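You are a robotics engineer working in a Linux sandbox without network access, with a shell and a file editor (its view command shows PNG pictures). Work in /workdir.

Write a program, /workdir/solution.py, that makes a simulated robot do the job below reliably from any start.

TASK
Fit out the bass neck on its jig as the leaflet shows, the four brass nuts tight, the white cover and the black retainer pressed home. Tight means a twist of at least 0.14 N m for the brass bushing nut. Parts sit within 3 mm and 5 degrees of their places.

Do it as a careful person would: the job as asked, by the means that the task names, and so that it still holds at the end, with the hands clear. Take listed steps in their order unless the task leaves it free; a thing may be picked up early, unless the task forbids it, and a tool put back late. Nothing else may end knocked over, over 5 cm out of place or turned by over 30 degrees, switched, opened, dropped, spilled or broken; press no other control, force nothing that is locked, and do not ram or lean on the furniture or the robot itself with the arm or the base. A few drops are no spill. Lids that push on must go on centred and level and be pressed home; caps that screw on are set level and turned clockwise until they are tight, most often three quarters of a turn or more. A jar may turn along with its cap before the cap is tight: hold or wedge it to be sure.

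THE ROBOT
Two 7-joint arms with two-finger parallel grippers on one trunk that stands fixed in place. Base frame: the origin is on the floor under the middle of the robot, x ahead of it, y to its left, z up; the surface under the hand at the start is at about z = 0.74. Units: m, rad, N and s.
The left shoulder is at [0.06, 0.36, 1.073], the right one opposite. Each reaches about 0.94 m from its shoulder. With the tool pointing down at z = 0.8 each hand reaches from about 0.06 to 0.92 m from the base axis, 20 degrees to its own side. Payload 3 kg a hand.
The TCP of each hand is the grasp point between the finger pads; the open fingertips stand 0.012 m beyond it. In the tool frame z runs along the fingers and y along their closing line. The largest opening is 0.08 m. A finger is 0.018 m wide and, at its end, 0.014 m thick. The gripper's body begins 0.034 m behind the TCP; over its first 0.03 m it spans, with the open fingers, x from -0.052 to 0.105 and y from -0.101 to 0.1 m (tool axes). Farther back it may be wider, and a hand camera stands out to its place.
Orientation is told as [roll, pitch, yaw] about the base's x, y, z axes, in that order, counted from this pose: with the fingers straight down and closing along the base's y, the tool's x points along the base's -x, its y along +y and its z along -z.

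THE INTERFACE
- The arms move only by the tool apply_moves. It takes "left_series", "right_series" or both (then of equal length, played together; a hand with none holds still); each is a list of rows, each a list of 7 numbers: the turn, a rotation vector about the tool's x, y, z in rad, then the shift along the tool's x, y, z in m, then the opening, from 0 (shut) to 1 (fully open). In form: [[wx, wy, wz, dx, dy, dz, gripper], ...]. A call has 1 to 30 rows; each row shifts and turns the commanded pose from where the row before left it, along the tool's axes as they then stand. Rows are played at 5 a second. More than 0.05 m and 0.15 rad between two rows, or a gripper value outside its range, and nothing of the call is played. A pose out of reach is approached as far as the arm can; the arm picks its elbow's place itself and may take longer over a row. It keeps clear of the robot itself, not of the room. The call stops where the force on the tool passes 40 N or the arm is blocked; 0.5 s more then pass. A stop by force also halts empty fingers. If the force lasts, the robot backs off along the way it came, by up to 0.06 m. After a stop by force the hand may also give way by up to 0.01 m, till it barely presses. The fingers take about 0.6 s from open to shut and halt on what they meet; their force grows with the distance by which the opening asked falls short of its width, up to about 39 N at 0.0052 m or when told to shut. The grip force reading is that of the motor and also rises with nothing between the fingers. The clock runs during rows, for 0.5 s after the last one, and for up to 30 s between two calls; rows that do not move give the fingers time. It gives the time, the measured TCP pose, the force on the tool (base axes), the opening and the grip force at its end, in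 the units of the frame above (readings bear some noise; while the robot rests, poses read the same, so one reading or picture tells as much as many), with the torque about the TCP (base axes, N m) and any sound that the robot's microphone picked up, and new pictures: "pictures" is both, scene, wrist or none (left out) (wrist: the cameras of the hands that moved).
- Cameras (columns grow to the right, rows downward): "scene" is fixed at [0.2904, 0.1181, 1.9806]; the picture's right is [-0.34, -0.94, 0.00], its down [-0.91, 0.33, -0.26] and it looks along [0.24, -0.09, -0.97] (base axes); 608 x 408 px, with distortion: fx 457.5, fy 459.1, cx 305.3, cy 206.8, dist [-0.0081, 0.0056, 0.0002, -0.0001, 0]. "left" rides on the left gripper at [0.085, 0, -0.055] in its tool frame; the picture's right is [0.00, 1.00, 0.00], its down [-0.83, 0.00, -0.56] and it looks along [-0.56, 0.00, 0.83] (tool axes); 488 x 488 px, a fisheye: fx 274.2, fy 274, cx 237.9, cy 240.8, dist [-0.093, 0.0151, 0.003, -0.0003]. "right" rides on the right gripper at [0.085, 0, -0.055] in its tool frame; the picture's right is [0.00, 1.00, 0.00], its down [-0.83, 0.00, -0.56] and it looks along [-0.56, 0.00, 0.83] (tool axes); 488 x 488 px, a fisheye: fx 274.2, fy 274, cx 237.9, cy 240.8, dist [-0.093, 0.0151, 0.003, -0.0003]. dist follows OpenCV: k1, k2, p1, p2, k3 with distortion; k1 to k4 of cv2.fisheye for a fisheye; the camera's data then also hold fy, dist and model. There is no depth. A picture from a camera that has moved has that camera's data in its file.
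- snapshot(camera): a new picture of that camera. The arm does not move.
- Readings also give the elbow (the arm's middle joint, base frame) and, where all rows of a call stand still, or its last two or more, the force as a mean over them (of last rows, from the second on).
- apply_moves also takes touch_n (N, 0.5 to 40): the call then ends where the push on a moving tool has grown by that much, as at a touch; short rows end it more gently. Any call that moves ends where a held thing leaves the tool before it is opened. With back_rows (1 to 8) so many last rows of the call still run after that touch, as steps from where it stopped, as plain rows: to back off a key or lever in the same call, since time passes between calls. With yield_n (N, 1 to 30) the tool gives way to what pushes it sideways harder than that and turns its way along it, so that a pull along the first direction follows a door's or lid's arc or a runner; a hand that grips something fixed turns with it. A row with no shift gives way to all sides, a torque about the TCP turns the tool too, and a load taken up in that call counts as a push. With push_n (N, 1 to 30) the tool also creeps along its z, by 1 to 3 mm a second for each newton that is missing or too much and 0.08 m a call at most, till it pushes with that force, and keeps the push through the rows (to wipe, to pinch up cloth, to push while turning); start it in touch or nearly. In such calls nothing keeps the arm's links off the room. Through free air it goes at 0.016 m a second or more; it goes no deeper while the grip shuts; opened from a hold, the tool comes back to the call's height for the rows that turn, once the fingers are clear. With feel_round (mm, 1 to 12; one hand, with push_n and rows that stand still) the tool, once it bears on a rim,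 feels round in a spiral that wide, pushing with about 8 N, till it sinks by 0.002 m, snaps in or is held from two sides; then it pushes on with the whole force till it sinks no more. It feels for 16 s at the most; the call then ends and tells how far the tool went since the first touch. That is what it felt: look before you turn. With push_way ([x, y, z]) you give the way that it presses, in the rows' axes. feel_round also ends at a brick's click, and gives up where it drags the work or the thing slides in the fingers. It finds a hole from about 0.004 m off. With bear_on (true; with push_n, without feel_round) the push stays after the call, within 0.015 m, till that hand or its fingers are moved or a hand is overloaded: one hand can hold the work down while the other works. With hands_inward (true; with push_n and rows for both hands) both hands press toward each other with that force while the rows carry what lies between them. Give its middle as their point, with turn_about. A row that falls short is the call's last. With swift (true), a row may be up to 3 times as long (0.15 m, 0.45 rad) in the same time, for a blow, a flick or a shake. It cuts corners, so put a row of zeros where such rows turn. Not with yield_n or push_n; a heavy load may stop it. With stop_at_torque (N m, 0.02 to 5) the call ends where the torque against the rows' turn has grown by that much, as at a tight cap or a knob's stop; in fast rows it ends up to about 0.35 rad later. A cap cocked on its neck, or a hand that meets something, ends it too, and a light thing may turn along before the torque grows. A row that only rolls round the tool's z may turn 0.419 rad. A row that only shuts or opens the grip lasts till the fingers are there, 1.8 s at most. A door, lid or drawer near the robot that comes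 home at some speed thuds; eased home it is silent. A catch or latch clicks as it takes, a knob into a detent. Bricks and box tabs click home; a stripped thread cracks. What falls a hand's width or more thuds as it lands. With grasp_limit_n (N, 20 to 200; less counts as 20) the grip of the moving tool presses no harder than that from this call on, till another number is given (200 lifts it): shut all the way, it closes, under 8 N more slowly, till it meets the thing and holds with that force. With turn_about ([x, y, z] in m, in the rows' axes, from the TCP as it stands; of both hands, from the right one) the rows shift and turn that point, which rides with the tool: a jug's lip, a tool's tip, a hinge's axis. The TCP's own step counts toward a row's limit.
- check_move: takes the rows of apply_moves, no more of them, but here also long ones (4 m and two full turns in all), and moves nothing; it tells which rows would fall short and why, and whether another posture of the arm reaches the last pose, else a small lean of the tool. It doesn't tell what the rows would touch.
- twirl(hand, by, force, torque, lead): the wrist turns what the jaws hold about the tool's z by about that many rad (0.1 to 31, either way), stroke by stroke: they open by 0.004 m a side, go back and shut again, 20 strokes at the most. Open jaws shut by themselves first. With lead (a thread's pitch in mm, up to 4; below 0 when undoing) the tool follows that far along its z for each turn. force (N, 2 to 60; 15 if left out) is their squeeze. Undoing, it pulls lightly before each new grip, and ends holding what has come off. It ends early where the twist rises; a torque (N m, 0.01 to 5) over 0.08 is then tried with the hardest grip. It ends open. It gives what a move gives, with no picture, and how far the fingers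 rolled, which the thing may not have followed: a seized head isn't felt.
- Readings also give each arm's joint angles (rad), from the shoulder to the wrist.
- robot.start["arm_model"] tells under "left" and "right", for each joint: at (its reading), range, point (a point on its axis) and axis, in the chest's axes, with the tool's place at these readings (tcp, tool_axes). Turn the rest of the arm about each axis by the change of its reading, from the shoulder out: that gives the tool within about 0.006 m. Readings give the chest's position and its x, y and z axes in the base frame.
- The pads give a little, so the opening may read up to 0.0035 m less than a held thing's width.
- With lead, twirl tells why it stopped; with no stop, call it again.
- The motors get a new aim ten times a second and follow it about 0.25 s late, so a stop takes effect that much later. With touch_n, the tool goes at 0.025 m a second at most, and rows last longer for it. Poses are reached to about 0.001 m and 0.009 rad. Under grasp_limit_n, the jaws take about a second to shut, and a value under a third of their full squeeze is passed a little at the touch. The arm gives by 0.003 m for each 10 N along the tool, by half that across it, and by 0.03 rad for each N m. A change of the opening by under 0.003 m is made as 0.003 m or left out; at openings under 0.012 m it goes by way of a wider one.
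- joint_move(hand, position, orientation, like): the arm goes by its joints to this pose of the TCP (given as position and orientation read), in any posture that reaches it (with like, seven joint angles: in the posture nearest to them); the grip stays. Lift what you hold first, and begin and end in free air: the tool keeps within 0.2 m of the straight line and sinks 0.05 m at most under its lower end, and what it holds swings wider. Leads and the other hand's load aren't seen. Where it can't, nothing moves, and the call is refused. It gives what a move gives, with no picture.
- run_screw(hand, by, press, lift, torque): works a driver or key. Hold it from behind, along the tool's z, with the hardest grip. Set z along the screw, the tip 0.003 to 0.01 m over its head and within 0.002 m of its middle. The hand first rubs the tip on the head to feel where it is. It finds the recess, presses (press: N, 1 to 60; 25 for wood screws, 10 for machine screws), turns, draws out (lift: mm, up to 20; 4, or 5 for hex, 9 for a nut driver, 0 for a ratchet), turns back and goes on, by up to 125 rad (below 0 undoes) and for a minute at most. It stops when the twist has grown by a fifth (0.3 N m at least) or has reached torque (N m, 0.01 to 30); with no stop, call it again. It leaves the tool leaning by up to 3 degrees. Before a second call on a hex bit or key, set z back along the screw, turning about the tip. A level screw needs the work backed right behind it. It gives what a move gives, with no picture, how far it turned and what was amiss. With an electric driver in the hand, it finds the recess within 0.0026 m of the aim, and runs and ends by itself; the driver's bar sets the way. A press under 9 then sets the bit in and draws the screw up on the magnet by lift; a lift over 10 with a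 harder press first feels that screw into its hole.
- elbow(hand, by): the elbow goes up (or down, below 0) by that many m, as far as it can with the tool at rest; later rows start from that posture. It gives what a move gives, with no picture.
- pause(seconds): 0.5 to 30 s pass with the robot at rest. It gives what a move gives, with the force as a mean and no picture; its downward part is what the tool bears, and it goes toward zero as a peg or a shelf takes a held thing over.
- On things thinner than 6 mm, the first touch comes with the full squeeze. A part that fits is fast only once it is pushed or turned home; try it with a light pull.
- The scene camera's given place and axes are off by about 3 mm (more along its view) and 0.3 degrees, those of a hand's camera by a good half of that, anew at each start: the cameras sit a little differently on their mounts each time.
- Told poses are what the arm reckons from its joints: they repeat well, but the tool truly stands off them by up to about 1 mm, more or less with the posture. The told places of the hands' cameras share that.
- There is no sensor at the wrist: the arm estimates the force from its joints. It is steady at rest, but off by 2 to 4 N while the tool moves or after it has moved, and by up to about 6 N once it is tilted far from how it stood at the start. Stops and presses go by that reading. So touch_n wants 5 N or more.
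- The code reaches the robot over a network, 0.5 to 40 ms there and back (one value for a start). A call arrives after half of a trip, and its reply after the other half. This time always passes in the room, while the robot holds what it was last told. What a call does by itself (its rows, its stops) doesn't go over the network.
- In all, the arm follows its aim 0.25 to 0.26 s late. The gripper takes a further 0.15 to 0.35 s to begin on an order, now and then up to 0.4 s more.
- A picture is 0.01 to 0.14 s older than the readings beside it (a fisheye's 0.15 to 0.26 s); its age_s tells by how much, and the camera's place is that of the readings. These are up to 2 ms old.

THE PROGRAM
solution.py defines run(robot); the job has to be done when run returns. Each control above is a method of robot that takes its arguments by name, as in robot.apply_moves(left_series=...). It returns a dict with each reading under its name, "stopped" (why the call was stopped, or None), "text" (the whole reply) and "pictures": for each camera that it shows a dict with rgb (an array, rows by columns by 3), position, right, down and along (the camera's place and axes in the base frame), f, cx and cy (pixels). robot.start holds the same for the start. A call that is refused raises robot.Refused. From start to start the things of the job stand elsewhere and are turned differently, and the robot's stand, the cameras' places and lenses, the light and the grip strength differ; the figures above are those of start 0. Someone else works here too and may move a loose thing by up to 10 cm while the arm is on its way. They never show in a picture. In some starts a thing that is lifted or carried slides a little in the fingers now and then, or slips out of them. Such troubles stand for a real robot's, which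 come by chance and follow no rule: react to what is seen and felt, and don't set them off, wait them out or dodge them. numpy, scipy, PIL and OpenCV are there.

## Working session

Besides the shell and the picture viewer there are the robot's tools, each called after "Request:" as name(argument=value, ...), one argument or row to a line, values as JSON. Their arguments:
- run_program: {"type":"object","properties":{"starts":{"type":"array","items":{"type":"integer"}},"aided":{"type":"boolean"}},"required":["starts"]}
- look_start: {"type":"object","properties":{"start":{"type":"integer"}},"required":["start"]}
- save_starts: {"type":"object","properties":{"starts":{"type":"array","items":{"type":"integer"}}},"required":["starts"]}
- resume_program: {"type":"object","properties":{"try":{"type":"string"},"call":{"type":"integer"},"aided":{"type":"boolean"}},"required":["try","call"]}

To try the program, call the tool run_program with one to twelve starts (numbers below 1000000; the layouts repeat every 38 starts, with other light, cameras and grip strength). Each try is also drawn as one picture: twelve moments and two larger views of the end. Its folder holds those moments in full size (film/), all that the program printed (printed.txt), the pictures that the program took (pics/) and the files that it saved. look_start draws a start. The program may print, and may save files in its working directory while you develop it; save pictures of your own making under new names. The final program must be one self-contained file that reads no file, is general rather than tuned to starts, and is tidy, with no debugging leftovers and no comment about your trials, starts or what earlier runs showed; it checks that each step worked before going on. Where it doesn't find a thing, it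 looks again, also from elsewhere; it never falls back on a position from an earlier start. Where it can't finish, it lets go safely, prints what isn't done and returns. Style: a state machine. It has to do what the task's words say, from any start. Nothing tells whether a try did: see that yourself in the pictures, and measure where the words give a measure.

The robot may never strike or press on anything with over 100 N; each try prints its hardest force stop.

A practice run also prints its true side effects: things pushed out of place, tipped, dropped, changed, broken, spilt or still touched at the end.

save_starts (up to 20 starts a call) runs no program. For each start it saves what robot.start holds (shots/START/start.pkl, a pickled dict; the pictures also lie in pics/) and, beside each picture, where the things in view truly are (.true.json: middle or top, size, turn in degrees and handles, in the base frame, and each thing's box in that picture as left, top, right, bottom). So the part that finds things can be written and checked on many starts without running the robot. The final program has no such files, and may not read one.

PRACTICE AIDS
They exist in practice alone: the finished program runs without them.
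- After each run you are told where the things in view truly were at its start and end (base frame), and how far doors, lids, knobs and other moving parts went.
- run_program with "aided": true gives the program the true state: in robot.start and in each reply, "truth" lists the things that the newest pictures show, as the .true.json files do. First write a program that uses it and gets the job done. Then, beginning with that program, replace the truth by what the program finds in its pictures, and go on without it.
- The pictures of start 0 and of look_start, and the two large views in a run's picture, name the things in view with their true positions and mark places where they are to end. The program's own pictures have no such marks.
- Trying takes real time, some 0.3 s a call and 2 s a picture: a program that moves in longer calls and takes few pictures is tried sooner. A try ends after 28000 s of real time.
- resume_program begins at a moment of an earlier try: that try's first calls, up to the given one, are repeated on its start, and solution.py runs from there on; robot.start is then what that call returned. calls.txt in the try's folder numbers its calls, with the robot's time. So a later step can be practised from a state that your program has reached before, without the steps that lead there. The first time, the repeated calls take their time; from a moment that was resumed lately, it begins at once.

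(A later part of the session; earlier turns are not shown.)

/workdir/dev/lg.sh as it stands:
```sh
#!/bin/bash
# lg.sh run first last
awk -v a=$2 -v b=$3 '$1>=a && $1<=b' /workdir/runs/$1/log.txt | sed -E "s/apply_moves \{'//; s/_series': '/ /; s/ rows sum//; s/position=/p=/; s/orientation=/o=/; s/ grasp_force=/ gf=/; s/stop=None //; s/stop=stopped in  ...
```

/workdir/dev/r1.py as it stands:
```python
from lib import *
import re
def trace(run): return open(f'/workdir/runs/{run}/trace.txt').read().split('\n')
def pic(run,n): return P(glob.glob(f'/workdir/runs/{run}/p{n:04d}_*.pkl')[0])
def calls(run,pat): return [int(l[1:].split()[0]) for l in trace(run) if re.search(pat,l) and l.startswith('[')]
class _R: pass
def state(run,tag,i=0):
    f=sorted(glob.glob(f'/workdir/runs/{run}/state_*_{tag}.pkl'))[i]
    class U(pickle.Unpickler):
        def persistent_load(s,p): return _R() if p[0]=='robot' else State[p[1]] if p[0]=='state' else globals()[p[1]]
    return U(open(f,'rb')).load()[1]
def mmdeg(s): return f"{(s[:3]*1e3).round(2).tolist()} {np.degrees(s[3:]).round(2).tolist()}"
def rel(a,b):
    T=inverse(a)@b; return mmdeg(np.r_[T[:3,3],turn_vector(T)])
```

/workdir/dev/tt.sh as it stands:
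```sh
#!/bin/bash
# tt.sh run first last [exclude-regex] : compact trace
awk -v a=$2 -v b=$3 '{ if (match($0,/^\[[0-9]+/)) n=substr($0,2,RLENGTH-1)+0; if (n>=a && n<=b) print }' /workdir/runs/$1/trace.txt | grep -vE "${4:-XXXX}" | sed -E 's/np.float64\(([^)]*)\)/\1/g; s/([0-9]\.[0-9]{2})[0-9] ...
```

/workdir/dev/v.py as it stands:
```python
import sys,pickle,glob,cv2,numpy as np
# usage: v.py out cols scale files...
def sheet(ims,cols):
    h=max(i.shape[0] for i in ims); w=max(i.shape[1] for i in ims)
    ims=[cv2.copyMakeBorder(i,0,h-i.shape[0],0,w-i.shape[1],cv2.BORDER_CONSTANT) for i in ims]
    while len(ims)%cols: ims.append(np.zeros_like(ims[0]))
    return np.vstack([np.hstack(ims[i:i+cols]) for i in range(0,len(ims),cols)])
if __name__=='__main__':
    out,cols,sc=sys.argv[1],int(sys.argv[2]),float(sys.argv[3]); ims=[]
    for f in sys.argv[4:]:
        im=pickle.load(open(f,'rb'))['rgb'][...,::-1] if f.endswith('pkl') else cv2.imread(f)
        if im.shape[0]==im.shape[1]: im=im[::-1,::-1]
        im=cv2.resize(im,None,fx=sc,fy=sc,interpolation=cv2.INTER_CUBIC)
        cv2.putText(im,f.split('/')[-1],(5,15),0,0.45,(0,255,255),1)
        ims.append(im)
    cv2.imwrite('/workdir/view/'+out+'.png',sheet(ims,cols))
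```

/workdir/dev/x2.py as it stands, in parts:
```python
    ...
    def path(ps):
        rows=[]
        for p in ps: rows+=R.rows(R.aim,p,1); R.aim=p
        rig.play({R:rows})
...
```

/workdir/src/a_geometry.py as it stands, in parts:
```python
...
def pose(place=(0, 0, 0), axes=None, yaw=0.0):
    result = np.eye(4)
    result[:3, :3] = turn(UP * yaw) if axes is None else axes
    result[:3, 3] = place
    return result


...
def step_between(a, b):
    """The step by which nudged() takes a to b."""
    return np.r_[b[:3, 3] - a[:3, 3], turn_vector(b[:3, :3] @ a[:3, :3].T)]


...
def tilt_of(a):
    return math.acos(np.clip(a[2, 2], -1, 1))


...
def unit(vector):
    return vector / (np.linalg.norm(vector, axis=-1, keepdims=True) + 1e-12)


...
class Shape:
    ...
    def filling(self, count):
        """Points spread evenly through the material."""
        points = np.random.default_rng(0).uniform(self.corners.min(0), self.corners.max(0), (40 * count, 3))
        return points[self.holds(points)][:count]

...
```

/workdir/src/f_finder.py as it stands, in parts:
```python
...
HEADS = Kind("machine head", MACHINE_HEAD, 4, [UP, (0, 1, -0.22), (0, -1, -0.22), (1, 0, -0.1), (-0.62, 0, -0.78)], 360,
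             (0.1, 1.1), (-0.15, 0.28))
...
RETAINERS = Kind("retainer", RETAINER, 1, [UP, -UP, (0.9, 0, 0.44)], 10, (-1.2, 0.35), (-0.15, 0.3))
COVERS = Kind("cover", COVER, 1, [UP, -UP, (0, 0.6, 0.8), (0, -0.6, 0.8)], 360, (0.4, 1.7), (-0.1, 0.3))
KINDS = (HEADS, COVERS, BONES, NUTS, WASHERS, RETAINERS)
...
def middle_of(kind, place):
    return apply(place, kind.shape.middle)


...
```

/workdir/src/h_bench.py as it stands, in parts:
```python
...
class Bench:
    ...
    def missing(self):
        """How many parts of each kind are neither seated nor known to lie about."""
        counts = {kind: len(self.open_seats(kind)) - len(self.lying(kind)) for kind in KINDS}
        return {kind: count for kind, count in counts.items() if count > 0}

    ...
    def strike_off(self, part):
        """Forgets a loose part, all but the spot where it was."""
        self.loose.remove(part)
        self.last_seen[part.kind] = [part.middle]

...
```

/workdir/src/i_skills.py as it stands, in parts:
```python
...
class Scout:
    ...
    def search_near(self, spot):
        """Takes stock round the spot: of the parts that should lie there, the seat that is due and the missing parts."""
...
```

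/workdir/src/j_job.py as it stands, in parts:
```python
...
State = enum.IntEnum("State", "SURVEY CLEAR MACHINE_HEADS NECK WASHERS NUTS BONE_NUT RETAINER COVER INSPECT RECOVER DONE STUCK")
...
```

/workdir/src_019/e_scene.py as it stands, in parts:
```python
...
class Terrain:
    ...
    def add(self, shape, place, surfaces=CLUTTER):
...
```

```bash
cd /workdir && grep -h "passed its limit" runs/022_start1[58]/log.txt | cut -d' ' -f1 | tr '\n' ' '; echo; dev/tt.sh 022_start15 1071 1300 "STATE|anchor|search_near" 170 | sed -n 1,60p; dev/lg.sh 022_start15 816 819 250
```

```text
818 884 1163 676 
[1071] MOVE retainer [614 87 808] seat right>left cost 1.1 lean 0,0 w19 p0.6
[1074] sure retainer [-0.73 0.83 -0] [0 -0 0] s=0.64 n=129
[1079] grasp w 0.0175 want 0.0188 miss [-0.35 0 -0.42]
[1084] inhand [-0.4 0.2 -0.1] [0.1 -0.5 -0] s=0.73/0.73 n=100 0.0175
RETAINER: the fingers were stopped short of the retainer
[1104] examine retainer [423.39 4.22 758.81] [179.96 0.59 -0.22] -> ['[423.71 2.32 759.57] [180 0 -0]']
[1115] examine retainer [423.71 2.32 759.57] [180 0 -0] -> ['[423.71 2.41 759.49] [180 -0 0]']
[1115] found in 0s []
[1121] TRUTH [([423 2 750] -93 180)]
[1122] MOVE retainer [424 2 750] seat right>left cost 0.7 lean 0,0 w9 p0.3
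[1124] sure retainer [-0.05 0.26 -0] [0 -0 -0] s=0.65 n=129
[1127] grasp w 0.0075 want 0.009 miss [0.93 0 -0.09]
[1132] inhand [-2 0.1 0.1] [0.1 -0.4 -0] s=0.70/0.50 n=59 SLID 0.0075
[1137] grasp w 0.0179 want 0.0188 miss [0.38 0 -0.19]
[1143] inhand [-0.4 0.2 -0] [-0 -0.6 -0] s=0.73/0.73 n=58 0.0177
[1146] insert True off [-0.11 0.06 1.12] [-0.01 0.15 0.13]
[1149] seen_in retainer 1/1 True s=0.58 n=51 tones [-0.62 -0.02 0.01] off [-0.6 -0.3 1.1] TRUE [0.614 0.073 0.802] 18.0 0
[1153] push 22 {} went [0.8 -0.1 -1.2] z 823.0 F [-6 3 19.9] ['heard: snap']
[1155] seen_in retainer 1/1 True s=0.56 n=51 tones [-0.35 -0.02 0.01] off [-0 -0.1 -0] TRUE [0.615 0.073 0.8] 18.0 0
[1156] DRAG cover right 0.2 lean 0 by [ 0. -24. 0.]
[1159] sure cover [0.6 -0.67 0.01] [0 -0 -0.54] s=0.50 n=126
[1163] push 5 {} went [-0.1 -3.9 0.2] z 769.3 F [1.6 -0.3 1.1] ['the force on the tool passed its limit at 40 N (the reading']
[1169] examine cover [693.89 -170.98 748.01] [-0 0 -75.23] -> ['[692.02 -169.31 747.54] [8.08 -8.73 -76.99]']
[1169] DRAG cover right 0.6 lean 0 by [ 21. -12. 0.]
[1171] sure cover [-0.03 0 -0.06] [0.13 0.75 0.42] s=0.65 n=115
[1174] push 5 {} went [19.6 -10.9 -0.5] z 768.8 F [-0.8 -0.2 5] []
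[1180] examine cover [711.59 -180.21 747.48] [7.7 -7.98 -76.62] -> ['[710.2 -180.17 747.87] [-0 0 -77.16]']
[1180] MOVE cover [710 -180 753] spot right>right cost 0.4 lean 0,0 w40 p0.3
[1182] sure cover [-0.04 0.19 -0.01] [0 0 -0.18] s=0.87 n=128
COVER: the fingers were stopped short of the cover
[1197] examine cover [710.16 -179.98 747.86] [-0 0 -77.34] -> ['[710.6 -179.94 747.92] [-0 0 -77.19]']
[1197] found in 0s []
[1203] TRUTH [([710 -180 753] -77 0)]
[1204] MOVE cover [711 -180 753] spot right>right cost 0.7 lean 0,0 w40 p0.3
[1206] sure cover [0.2 0.35 -0.02] [0 -0 -0.05] s=0.85 n=127
[1211] grasp w 0.0389 want 0.0401 miss [0.04 0 2.72]
[1215] DROPPED cover row 15 of 15 at [408 67 785]
COVER: the cover has slipped out of the fingers
[1223] found in 1s [('cove' [392 91 745] 0.7 180)]
[1229] TRUTH [([391 90 745] -155 180)]
[1230] MOVE cover [392 91 745] spot right>left cost 1.2 lean 0,0 w40 p0.7
[1232] sure cover [-0 0.12 -0.01] [-0 -0 0.32] s=0.77 n=169
[1235] grasp w 0.0387 want 0.0401 miss [-0.12 0 -0.86]
[1240] inhand [-0.3 0.3 -0.1] [-0 -0.1 -0.3] s=0.63/0.63 n=129 0.0387
[1245] grasp w 0.0205 want 0.0216 miss [0.33 0 0.01]
[1251] inhand [-0.5 0.4 -0.2] [-0.2 0.2 0.7] s=0.61/0.61 n=94 0.0205
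[1261] examine cover [408.32 66.34 740.04] [-0.22 0.04 -149.92] -> ['[405.76 64.61 739.92] [-0 0 -149.94]']
[1261] MOVE cover [406 65 745] seat right>right cost 0.1 lean 0,0 w22 p0.0
[1264] sure cover [0.3 -0.19 -0.01] [-0 0 0.11] s=0.83 n=126
[1267] grasp w 0.0202 want 0.0216 miss [-0.02 0 -0.49]
[1270] inhand [-0.2 0.2 -0.1] [0.4 -0.3 0.9] s=0.73/0.73 n=93 0.0202
[1274] insert True off [-0.11 0.4 0.11] [-0.04 0.07 0.06]
[1277] seen_in cover 1/1 True s=0.85 n=142 tones [0.97 0.1 0.02] off [-0.1 0.5 2] TRUE [0.615 0.15 0.799] -89.0 0
[1282] push 22 {} went [0.2 0.2 -1.2] z 814.1 F [-7.2 -4.4 21.2] ['heard: snap']
[1284] seen_in cover 1/1 True s=0.88 n=126 tones [0.82 0.1 0.02] off [-0.2 1.3 0.8] TRUE [0.615 0.15 0.798] -90.0 0
[1291] seen_in nut 3/3 True s=0.81 n=341 tones [0.13 0.83 0.11] off [0.2 -0.7 5.9] TRUE [0.639 0.04 0.81] -14.0 180
[1291] seen_in nut 3/3 True s=0.77 n=347 tones [0.05 0.83 0.12] off [0 -0.7 6.1] TRUE [0.591 0.04 0.81] 105.0 0
[1291] seen_in nut 3/3 True s=0.77 n=352 tones [0.08 0.84 0.11] off [0.3 -0.6 5.8] TRUE [0.639 0.105 0.81] -179.0 0
[1291] seen_in nut 3/3 True s=0.76 n=355 tones [0.1 0.83 0.09] off [-0 -0.6 5.7] TRUE [0.591 0.106 0.81] -61.0 0
[1291] seen_in bone nut 3/3 True s=0.85 n=300 tones [0.97 0.2 0.04] off [-0.6 -0.8 -0.1] TRUE [0.615 0.188 0.811] -89.0 0
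816 t=1633.5 right 2 [-0.0032 0.01 0.0036 -0.0 -0.0001 0.0367] g=0.000'} -> p=[0.4229 0.0047 0.7657] o=[0.005 0.016 1.573] F=[0.8 0.1 -0.3] T=[-0.06 0.22 -0.01] w=0.0 gf=23.4 j=[0.485 0.529 0.257 2.286 -0.377 0.379 -0.511] :: 
817 t=1634.8 right 2 [0.0006 -0.0016 0.0019 -0.0002 -0.0001 0.0099] g=0.000' 'touch_n': 5} -> STOP2 the force on the tool ch p=[0.4237 0.0053 0.7571] o=[0.004 0.014 1.571] F=[0.5 -2.3 0.7] T=[0.2 0.28 0.1] w=0.0 gf=23.7 j=[0.496 0.552 0.243 2.278 -0.
818 t=1636.1 right 5 [-0.0 0.0 -0.0 0.017 0.017 0.0003] g=0.000' 'push_n': 5 } -> STOP4 the force on the tool pa p=[0.417 -0.0021 0.7577] o=[0.003 0.012 1.571] F=[1.9 -0.1 0.3] T=[-0.09 0.3 0.06] w=0.0023 gf=0.0 j=[0.492 0.534 0.241 2.313 -0.393 0.34
819 t=1637.2 right 3 [0.0 0.0 0.0 0.0005 0.0002 -0.042] g=0.000'} -> p=[0.4157 -0.0025 0.7989] o=[0.003 0.012 1.571] F=[0.4 0.3 -0.5] T=[0.05 0.08 0.04] w=0.0 gf=0.1 j=[0.438 0.422 0.311 2.351 -0.33 0.417 -0.545] :: 
```

```bash
cd /workdir && dev/tt.sh 022_start18 581 600 "STATE|anchor|search_near" 170; dev/tt.sh 022_start18 671 740 "STATE|anchor|search_near" 170;  dev/lg.sh 022_start18 675 680 250; dev/lg.sh 022_start18 728 728 450; dev/tt.sh 022_start33 149 170 "STATE|anchor|search_near" 170;
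```

```text
[581] examine retainer [681.55 19.75 799.82] [0.94 -64.74 0.18] -> ['[679.29 28.42 801.69] [18.63 -59.88 29.99]']
[581] MOVE retainer [672 24 806] seat right>right cost 3.4 lean 38,25 w19 p0.6
[583] sure retainer [-0.15 0.39 -0.25] [0.56 -1.02 -0.65] s=0.57 n=44
[586] grasp w 0.0172 want 0.0188 miss [-0.97 0 -0.52]
[589] inhand [-3.7 0 -0.3] [-0 -30 0] s=0.59/0.38 n=31 SLID 0.0175
RETAINER: the retainer lies badly in the fingers
[671] MOVE cover [507 -30 745] seat right>left cost 1.4 lean 0,0 w40 p0.7
[673] sure cover [0.01 0.77 0.03] [0 -0 -0.13] s=0.67 n=170
[677] grasp w 0.0462 want 0.0401 miss None
COVER: the fingers did not shut on the cover as they should
[689] examine cover [507.18 -29.42 749.96] [156.81 -88.38 -0] -> ['[506.7 -29.68 749.89] [156.58 -88.79 -0]']
[689] found in 0s []
[695] TRUTH [([506 -29 745] -59 180)]
[696] MOVE cover [507 -30 745] seat left>right cost 2.0 lean 0,5 w40 p0.7
[699] sure cover [-0.27 0.1 -0.02] [0 -0 0.25] s=0.79 n=169
[704] grasp w 0.0386 want 0.0401 miss [0.18 0 0.22]
[709] inhand [-0.2 0 -0.1] [0 1.3 0.2] s=0.59/0.59 n=133 0.0386
[714] grasp w 0.0201 want 0.0216 miss [-0.45 0 -0.89]
[720] inhand [-0.1 0.5 1.2] [0.3 -5.4 1.3] s=0.60/0.46 n=93 SLID 0.0201
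[728] push 12 {'feel_round': 2} went [-0.8 3.3 -2.7] z 813.1 F [1.8 -3.2 9.2] []
[728] insert True off [-0.62 4.06 0.95] [0.16 -0.27 -0.4]
[731] seen_in cover 1/1 True s=0.80 n=142 tones [0.81 0.12 0.02] off [-0.8 -1.3 2.9] TRUE [0.665 0.15 0.799] -90.0 0
[736] push 22 {} went [-0.2 0.7 -1.4] z 814.0 F [-9.3 -5.7 22.1] ['heard: snap']
[738] seen_in cover 1/1 True s=0.80 n=126 tones [0.76 0.12 0.02] off [-1.7 -0.9 0.7] TRUE [0.665 0.15 0.798] -91.0 0
675 t=1298.7 right 4 [-0.0008 0.0013 0.0009 0.0 -0.0001 0.0161] g=0.576' 'touch_n': 7} -> p=[0.5073 -0.0293 0.7521] o=[-0.002 -0.004 0.546] F=[-1.8 2.0 0.4] T=[-0.21 -0.12 0.12] w=0.0455 gf=0.1 j=[1.145 0.688 -0.452 2.115 0.649 0.473 -0.356] :: 
676 t=1299.6 right 1 [0.0 0.0 0.0 0.0 0.0 0.0] g=0.000'} -> STOP1 the force on the tool pa p=[0.5074 -0.0291 0.752] o=[-0.001 0.0 0.545] F=[-2.0 0.7 3.3] T=[-0.14 0.05 0.14] w=0.0422 gf=0.5 j=[1.145 0.689 -0.454 2.112 0.648 0.48 -0.349] ::  
677 t=1300.4 right 1 [0.0 0.0 0.0 0.0 0.0 0.0] g=0.576'} -> p=[0.5074 -0.0291 0.752] o=[0.0 0.0 0.534] F=[-1.5 0.8 1.9] T=[-0.09 0.1 0.07] w=0.0462 gf=0.0 j=[1.147 0.689 -0.454 2.112 0.649 0.48 -0.342] :: 
678 t=1301.4 pause {'seconds': 0.5} -> p=[0.5075 -0.0291 0.752] o=[0.0 0.0 0.536] F=[-1.4 0.7 1.5] T=[-0.12 0.04 0.05] w=0.0462 gf=0.0 j=[1.147 0.689 -0.454 2.112 0.649 0.48 -0.342] :: 
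679 t=1302.5 right 3 [0.0 0.0 0.0 0.0 -0.0 -0.04] g=0.576'} -> p=[0.5071 -0.0293 0.7925] o=[0.0 -0.003 0.537] F=[-1.6 1.1 -1.1] T=[-0.14 -0.03 -0.03] w=0.0462 gf=0.0 j=[1.194 0.593 -0.517 2.152 0.578 0.529 -0.295] :: 
680 t=1303.8 right 3 [-0.0015 0.1005 0.0186 0.0297 -0.0002 -0.0975] g=1.000'} -> p=[0.4838 -0.043 0.8899] o=[0.004 0.092 0.52] F=[-0.5 2.0 -0.1] T=[-0.26 0.14 -0.07] w=0.0799 gf=0.1 j=[1.351 0.342 -0.716 2.215 0.339 0.787 -0.12] :: 
728 t=1422.6 right 3 [0.0 0.0 0.0 0.0 0.0 0.0] g=0.000' 'push_n': 12  'feel_round': 2} -> p=[0.6648 0.1626 0.8141] o=[0.004 0.007 1.591] F=[1.8 -3.2 9.2] T=[-0.17 -0.21 0.17] w=0.0201 gf=38.8 j=[0.565 1.297 0.379 0.679 -0.393 1.22 -0.775] :: the right tool went since the first touch: [-0.0008 0.0033 -0.0028] | 
[149] seen_in MH 1/1 True s=0.52 n=174 tones [0.21 -0.01 0.03] off [-0.9 1.1 0.5] TRUE [0.762 0.091 0.797] -89.0 0
[149] MOVE MH [602 -11 767] seat right>right cost 0.1 lean 0,0 w14 p0.0
[152] sure MH [-0.65 0.49 -0.01] [-0 0 -0.45] s=0.58 n=247
[155] grasp w 0.0128 want 0.0137 miss [-0.12 0 0.34]
[158] inhand [0.5 0.1 6.1] [0.2 2 -0.1] s=0.61/0.23 n=180 SLID 0.0125
[166] push 8 {'feel_round': 3} went [0.6 -3.2 -4.8] z 806.1 F [0.6 -0.6 5.2] []
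[166] insert True off [1.51 -3.16 0.95] [-0.1 -0.52 -1.91]
[169] seen_in MH 1/1 False s=0.44 n=236 tones [0.14 0.07 0.03] off [0.5 -1.7 0.2] 
```

```bash
cd /workdir/dev && cat > t7.py <<'EOF'
"""finder on the pictures taken after troubles"""
from r1 import *
import time
KEY={'machine head':'ma','washer':'he','brass nut':'br','bone nut':'bo','retainer':'ro','cover':'tr'}
def load(f):
    class U(pickle.Unpickler):
        def persistent_load(s,p): return _R() if p[0]=='robot' else State[p[1]] if p[0]=='state' else globals()[p[1]]
    return U(open(f,'rb')).load()
class _R: pass
def cases(runs):
    for run in runs:
        pics=sorted(int(os.path.basename(f)[1:5]) for f in glob.glob(f'/workdir/runs/{run}/p0*.pkl')+glob.glob(f'/workdir/runs/{run}/p1*.pkl'))
        seen=0
        for f in sorted(glob.glob(f'/workdir/runs/{run}/state_*_RECOVER.pkl')):
            n,job=load(f); fitter=job.fitter; bench=fitter.bench
            if fitter.load and fitter.load.hand.width>.01: continue
            if run=='022_start33' and n>300: continue
            if fitter.load:
                l=fitter.load; l.part.place=l.hand.pose@l.held; fitter.doubt=l.part.middle; bench.strike_off(l.part)
            yield run,n,fitter,[pic(run,k) for k in [k for k in pics if k>n][:3]]
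def verdict(kind,place,truth):
    m=middle_of(kind,place); T=[t for t in truth if t['name'][:2]==KEY[kind.name]]
    if not T: return 'PHANTOM'
    t=min(T,key=lambda t:np.linalg.norm(m-t['centre'])); d=np.linalg.norm(m-t['centre'])*1e3; a=math.degrees(tilt_of(place))
    e=abs(a-t['tilt']) if kind in (HEADS,RETAINERS,COVERS) else min(abs(a-t['tilt']),abs(180-a-t['tilt']))
    return 'PHANTOM' if d>12 else ('' if d<3.5 and e<8 else 'BAD ')+f"d{d:.1f} tilt {a:.0f}/{t['tilt']}"
if __name__=='__main__':
    for run,n,fitter,V in cases(sys.argv[1].split(',')):
        if len(sys.argv)>2 and str(n) not in sys.argv[2].split(','): continue
        bench=fitter.bench; t0=time.process_time(); truth=[t for v in V for t in v.truth]
        fitter.look_at=lambda *a:V; fitter.examine=lambda *a:None
        before=list(bench.loose); board=bench.board; scores={}
        _fp=find_parts
        def fp(*a,**k):
            r=_fp(*a,**k); scores.update({id(x.place):x.score for x in r}); return r
        find_parts=fp
        fitter.search_near(fitter.doubt); find_parts=_fp
        out=[f"{p.kind.name[:4]} {scores.get(id(p.place),0):.2f} {verdict(p.kind,p.place,truth)}" for p in bench.loose if p not in before]
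        out+=[f"KEPT {p.kind.name[:4]} {v}" for p in bench.loose if p in before and np.abs(p.middle-fitter.doubt)[:2].max()<.15 and (v:=verdict(p.kind,p.place,truth))[0] in 'PB']
        print(run[4:],n,f'{time.process_time()-t0:.0f}s',out,'missing',{k.name[:4]:c for k,c in bench.missing().items()},'board',(step_between(board,bench.board)[[0,1,5]]*[1e3,1e3,57.3]).round(1).tolist(),flush=True)
EOF
(python3 t7.py 022_start33,022_start18,021_start24 > /tmp/a.txt 2>&1 &  python3 t7.py 022_start15,022_start31 > /tmp/b.txt 2>&1; wait; cat /tmp/a.txt /tmp/b.txt | sed "s/board \[0.0, 0.0, 0.0\]//; s/missing {}//" | cut -c1-200)
```

```text
start33 62 1s ['bras 0.00 d1.0 tilt 0/0']  
start33 80 1s ['bras 0.00 d0.9 tilt 0/0']  
start33 103 9s [] missing {'mach': 1} 
start33 121 4s ['mach 0.00 d1.0 tilt 0/0'] missing {'mach': 1} 
start33 174 10s ['mach 0.00 d0.5 tilt 13/13'] missing {'mach': 1} 
start33 289 7s [] missing {'mach': 1} 
start18 91 12s ['mach 0.00 d1.1 tilt 0/0']  
start18 128 11s ['mach 0.00 d1.2 tilt 0/0']  
start18 229 1s ['wash 0.00 d0.9 tilt 0/0']  
start18 253 1s []  
start18 329 3s ['bras 0.00 d0.9 tilt 0/175']  
start18 357 3s ['bras 0.00 d0.3 tilt 0/0']  
start18 465 1s ['bone 0.00 d0.9 tilt 0/0']  
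start18 530 4s ['reta 0.00 d0.9 tilt 63/63']  
start18 653 17s ['cove 0.00 d1.4 tilt 180/180']  
start18 678 0s []  
start24 91 11s ['mach 0.00 d0.8 tilt 0/0']  
start24 127 4s ['mach 0.00 d1.0 tilt 105/106']  
start24 180 8s [] missing {'mach': 1} 
start24 211 9s [] missing {'mach': 1} 
start24 371 4s ['mach 0.00 d0.5 tilt 102/103']  
start15 65 14s ['mach 0.00 d1.6 tilt 103/103', 'wash 0.00 d1.0 tilt 21/23']  
start15 91 16s ['mach 0.00 d0.8 tilt 0/0', 'wash 0.00 d0.4 tilt 0/0']  
start15 274 8s ['cove 0.00 d1.1 tilt 29/31', 'wash 0.00 d0.9 tilt 0/0', 'wash 0.00 d0.9 tilt 27/27', 'wash 0.00 d0.9 tilt 24/25'] missing {'wash': 1} 
start15 310 2s ['wash 0.00 BAD d1.8 tilt 18/0'] missing {'wash': 1} 
start15 334 2s ['wash 0.00 PHANTOM', 'wash 0.00 PHANTOM']  
start15 371 2s [] missing {'wash': 2} 
start15 400 2s ['wash 0.00 d1.4 tilt 0/0', 'wash 0.00 PHANTOM', 'wash 0.00 PHANTOM']  
start15 502 1s ['wash 0.00 PHANTOM', 'KEPT cove BAD d1.6 tilt 0/31', 'KEPT wash BAD d4.8 tilt 5/0'] missing {'wash': 1} 
start15 563 1s ['KEPT cove BAD d1.6 tilt 0/31', 'KEPT wash BAD d8.5 tilt 0/0'] missing {'wash': 2} 
start15 644 1s ['bras 0.00 d1.1 tilt 0/0']  
start15 668 1s ['bras 0.00 d0.6 tilt 0/180']  
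start15 774 1s ['bone 0.00 d0.4 tilt 88/90', 'KEPT cove BAD d1.6 tilt 0/31']  
start15 1052 3s ['reta 0.00 d1.3 tilt 180/180']  
start15 1186 0s []  
start15 1216 1s ['cove 0.00 d1.3 tilt 180/180']  
start31 66 5s ['mach 0.00 d1.2 tilt 8/8', 'mach 0.00 d1.3 tilt 103/103']  
start31 135 6s ['mach 0.00 d0.9 tilt 0/0'] missing {'wash': 1} 
start31 199 6s ['mach 0.00 d1.0 tilt 100/101', 'wash 0.00 d1.5 tilt 21/20'] missing {'bras': 1} 
start31 303 4s ['mach 0.00 d0.8 tilt 100/101']  
start31 422 1s ['wash 0.00 d0.6 tilt 0/0']  
start31 446 1s ['wash 0.00 d0.9 tilt 6/5']  
start31 545 1s ['bras 0.00 d0.5 tilt 0/0']  
start31 569 1s ['bras 0.00 d0.7 tilt 0/0']  
start31 672 1s ['bone 0.00 d0.8 tilt 0/0']  
start31 721 4s ['reta 0.00 d0.9 tilt 180/180']  
start31 789 3s ['cove 0.00 d0.4 tilt 180/180']  
```

```bash
cd /workdir/dev && python3 - <<'EOF'
from lib import *
from scipy.spatial import ConvexHull
for K in KINDS:
    P_=K.shape.corners; H=ConvexHull(P_); com=K.shape.filling(3000).mean(0)
    eq=np.unique(H.equations.round(5),axis=0); out=[]
    for e in eq:
        n=e[:3]; on=P_[np.abs(P_@n+e[3])<2e-5]; h=-(com@n+e[3])
        a=unit(np.cross(n,[.3,.5,.81])); b=np.cross(n,a); Q=(on-com)@np.c_[a,b]
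        m=cv2.pointPolygonTest(cv2.convexHull((Q*1e3).astype(np.float32)),(0,0),True)
        if m>-.3: out.append((round(math.degrees(math.atan2(m,h*1e3)),1),(-n).round(3).tolist(),round(math.degrees(math.acos(-n[2])),1)))
    out.sort(reverse=True); seen=set(); print(K.name,'com',(com*1e3).round(1), len(K.filling))
    for o in out:
        if K.period<=60 and o[2] in seen: continue
        seen.add(o[2]); print('   margin',*o)
EOF
sed -n 1,60p ../src/a_geometry.py
```

```text
machine head com [ 2.5  0.1 14.3] 150
   margin 27.8 [-0.0, 0.0, 1.0] 0.0
   margin 15.9 [0.013, 0.976, -0.217] 102.5
   margin 15.9 [0.013, -0.976, -0.217] 102.5
   margin 11.4 [0.983, 0.0, -0.185] 100.6
   margin 6.5 [-0.616, -0.0, -0.787] 141.9
   margin 2.9 [0.0, 0.0, -1.0] 180.0
   margin -0.7 [1.0, 0.0, 0.0] 90.0
cover com [-2.3 -0.1  8.1] 150
   margin 79.4 [-0.0, 0.0, -1.0] 180.0
   margin 14.0 [-0.0, -0.584, 0.812] 35.7
   margin 13.4 [0.0, 0.584, 0.812] 35.7
   margin 10.0 [-0.0, -0.0, 1.0] 0.0
   margin 8.2 [-0.087, 0.996, -0.0] 90.0
   margin 8.1 [-0.087, -0.996, 0.0] 90.0
   margin 4.4 [1.0, -0.0, -0.0] 90.0
   margin 3.4 [-1.0, -0.0, -0.0] 90.0
bone nut com [ 0.2 -0.   5.5] 150
   margin 65.9 [-0.0, 1.0, -0.0] 90.0
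   margin 65.5 [-0.0, -1.0, -0.0] 90.0
   margin 24.1 [0.0, 0.0, 1.0] 0.0
   margin 23.6 [-0.0, -0.0, -1.0] 180.0
   margin 7.1 [-1.0, -0.0, -0.0] 90.0
   margin 7.0 [1.0, -0.0, -0.0] 90.0
brass nut com [-0.  -0.1  4. ] 150
   margin 67.2 [-0.0, -0.0, 1.0] 0.0
   margin 66.8 [0.0, 0.0, -1.0] 180.0
   margin 22.8 [0.5, 0.866, 0.0] 90.0
washer com [0.  0.1 0.8] 150
   margin 86.1 [-0.0, -0.0, 1.0] 0.0
   margin 86.1 [0.0, -0.0, -1.0] 180.0
   margin 3.9 [-0.0, -1.0, -0.0] 90.0
retainer com [-0.  -0.1 14.8] 150
   margin 63.1 [0.0, 0.0, -1.0] 180.0
   margin 8.9 [0.0, -0.0, 1.0] 0.0
   margin 5.5 [0.346, 0.834, 0.43] 64.5
   margin 4.7 [0.502, 0.752, 0.428] 64.7
   margin 1.3 [0.924, 0.383, 0.0] 90.0
import collections
import contextlib
import copy
import enum
import functools
import itertools
import math

import cv2
import numpy as np
from scipy import ndimage, optimize, spatial
from scipy.spatial.transform import Rotation

MM = 0.001
UP = np.array([0.0, 0.0, 1.0])
FINGERS_DOWN = np.diag([-1.0, 1.0, -1.0])


# ---------------------------------------------------------------- poses (4 x 4 matrices)

def turn(vector):
    return Rotation.from_rotvec(vector).as_matrix()


def turn_vector(matrix):
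    return Rotation.from_matrix(matrix[:3, :3]).as_rotvec()


def pose(place=(0, 0, 0), axes=None, yaw=0.0):
    result = np.eye(4)
    result[:3, :3] = turn(UP * yaw) if axes is None else axes
    result[:3, 3] = place
    return result


def inverse(a):
    return pose(-a[:3, :3].T @ a[:3, 3], a[:3, :3].T)


def apply(a, points):
    return np.asarray(points, float) @ a[:3, :3].T + a[:3, 3]


def shifted(a, by):
    return pose(a[:3, 3] + by, a[:3, :3])


def nudged(a, step):
    """The pose shifted by step[:3] and turned about its own origin by step[3:], both in outer axes."""
    return pose(a[:3, 3] + step[:3], turn(step[3:6]) @ a[:3, :3])


def step_between(a, b):
    """The step by which nudged() takes a to b."""
    return np.r_[b[:3, 3] - a[:3, 3], turn_vector(b[:3, :3] @ a[:3, :3].T)]


def gap(a, b):
    """Distance and angle between two poses."""
    return np.linalg.norm(a[:3, 3] - b[:3, 3]), np.linalg.norm(turn_vector(a[:3, :3].T @ b[:3, :3]))
```

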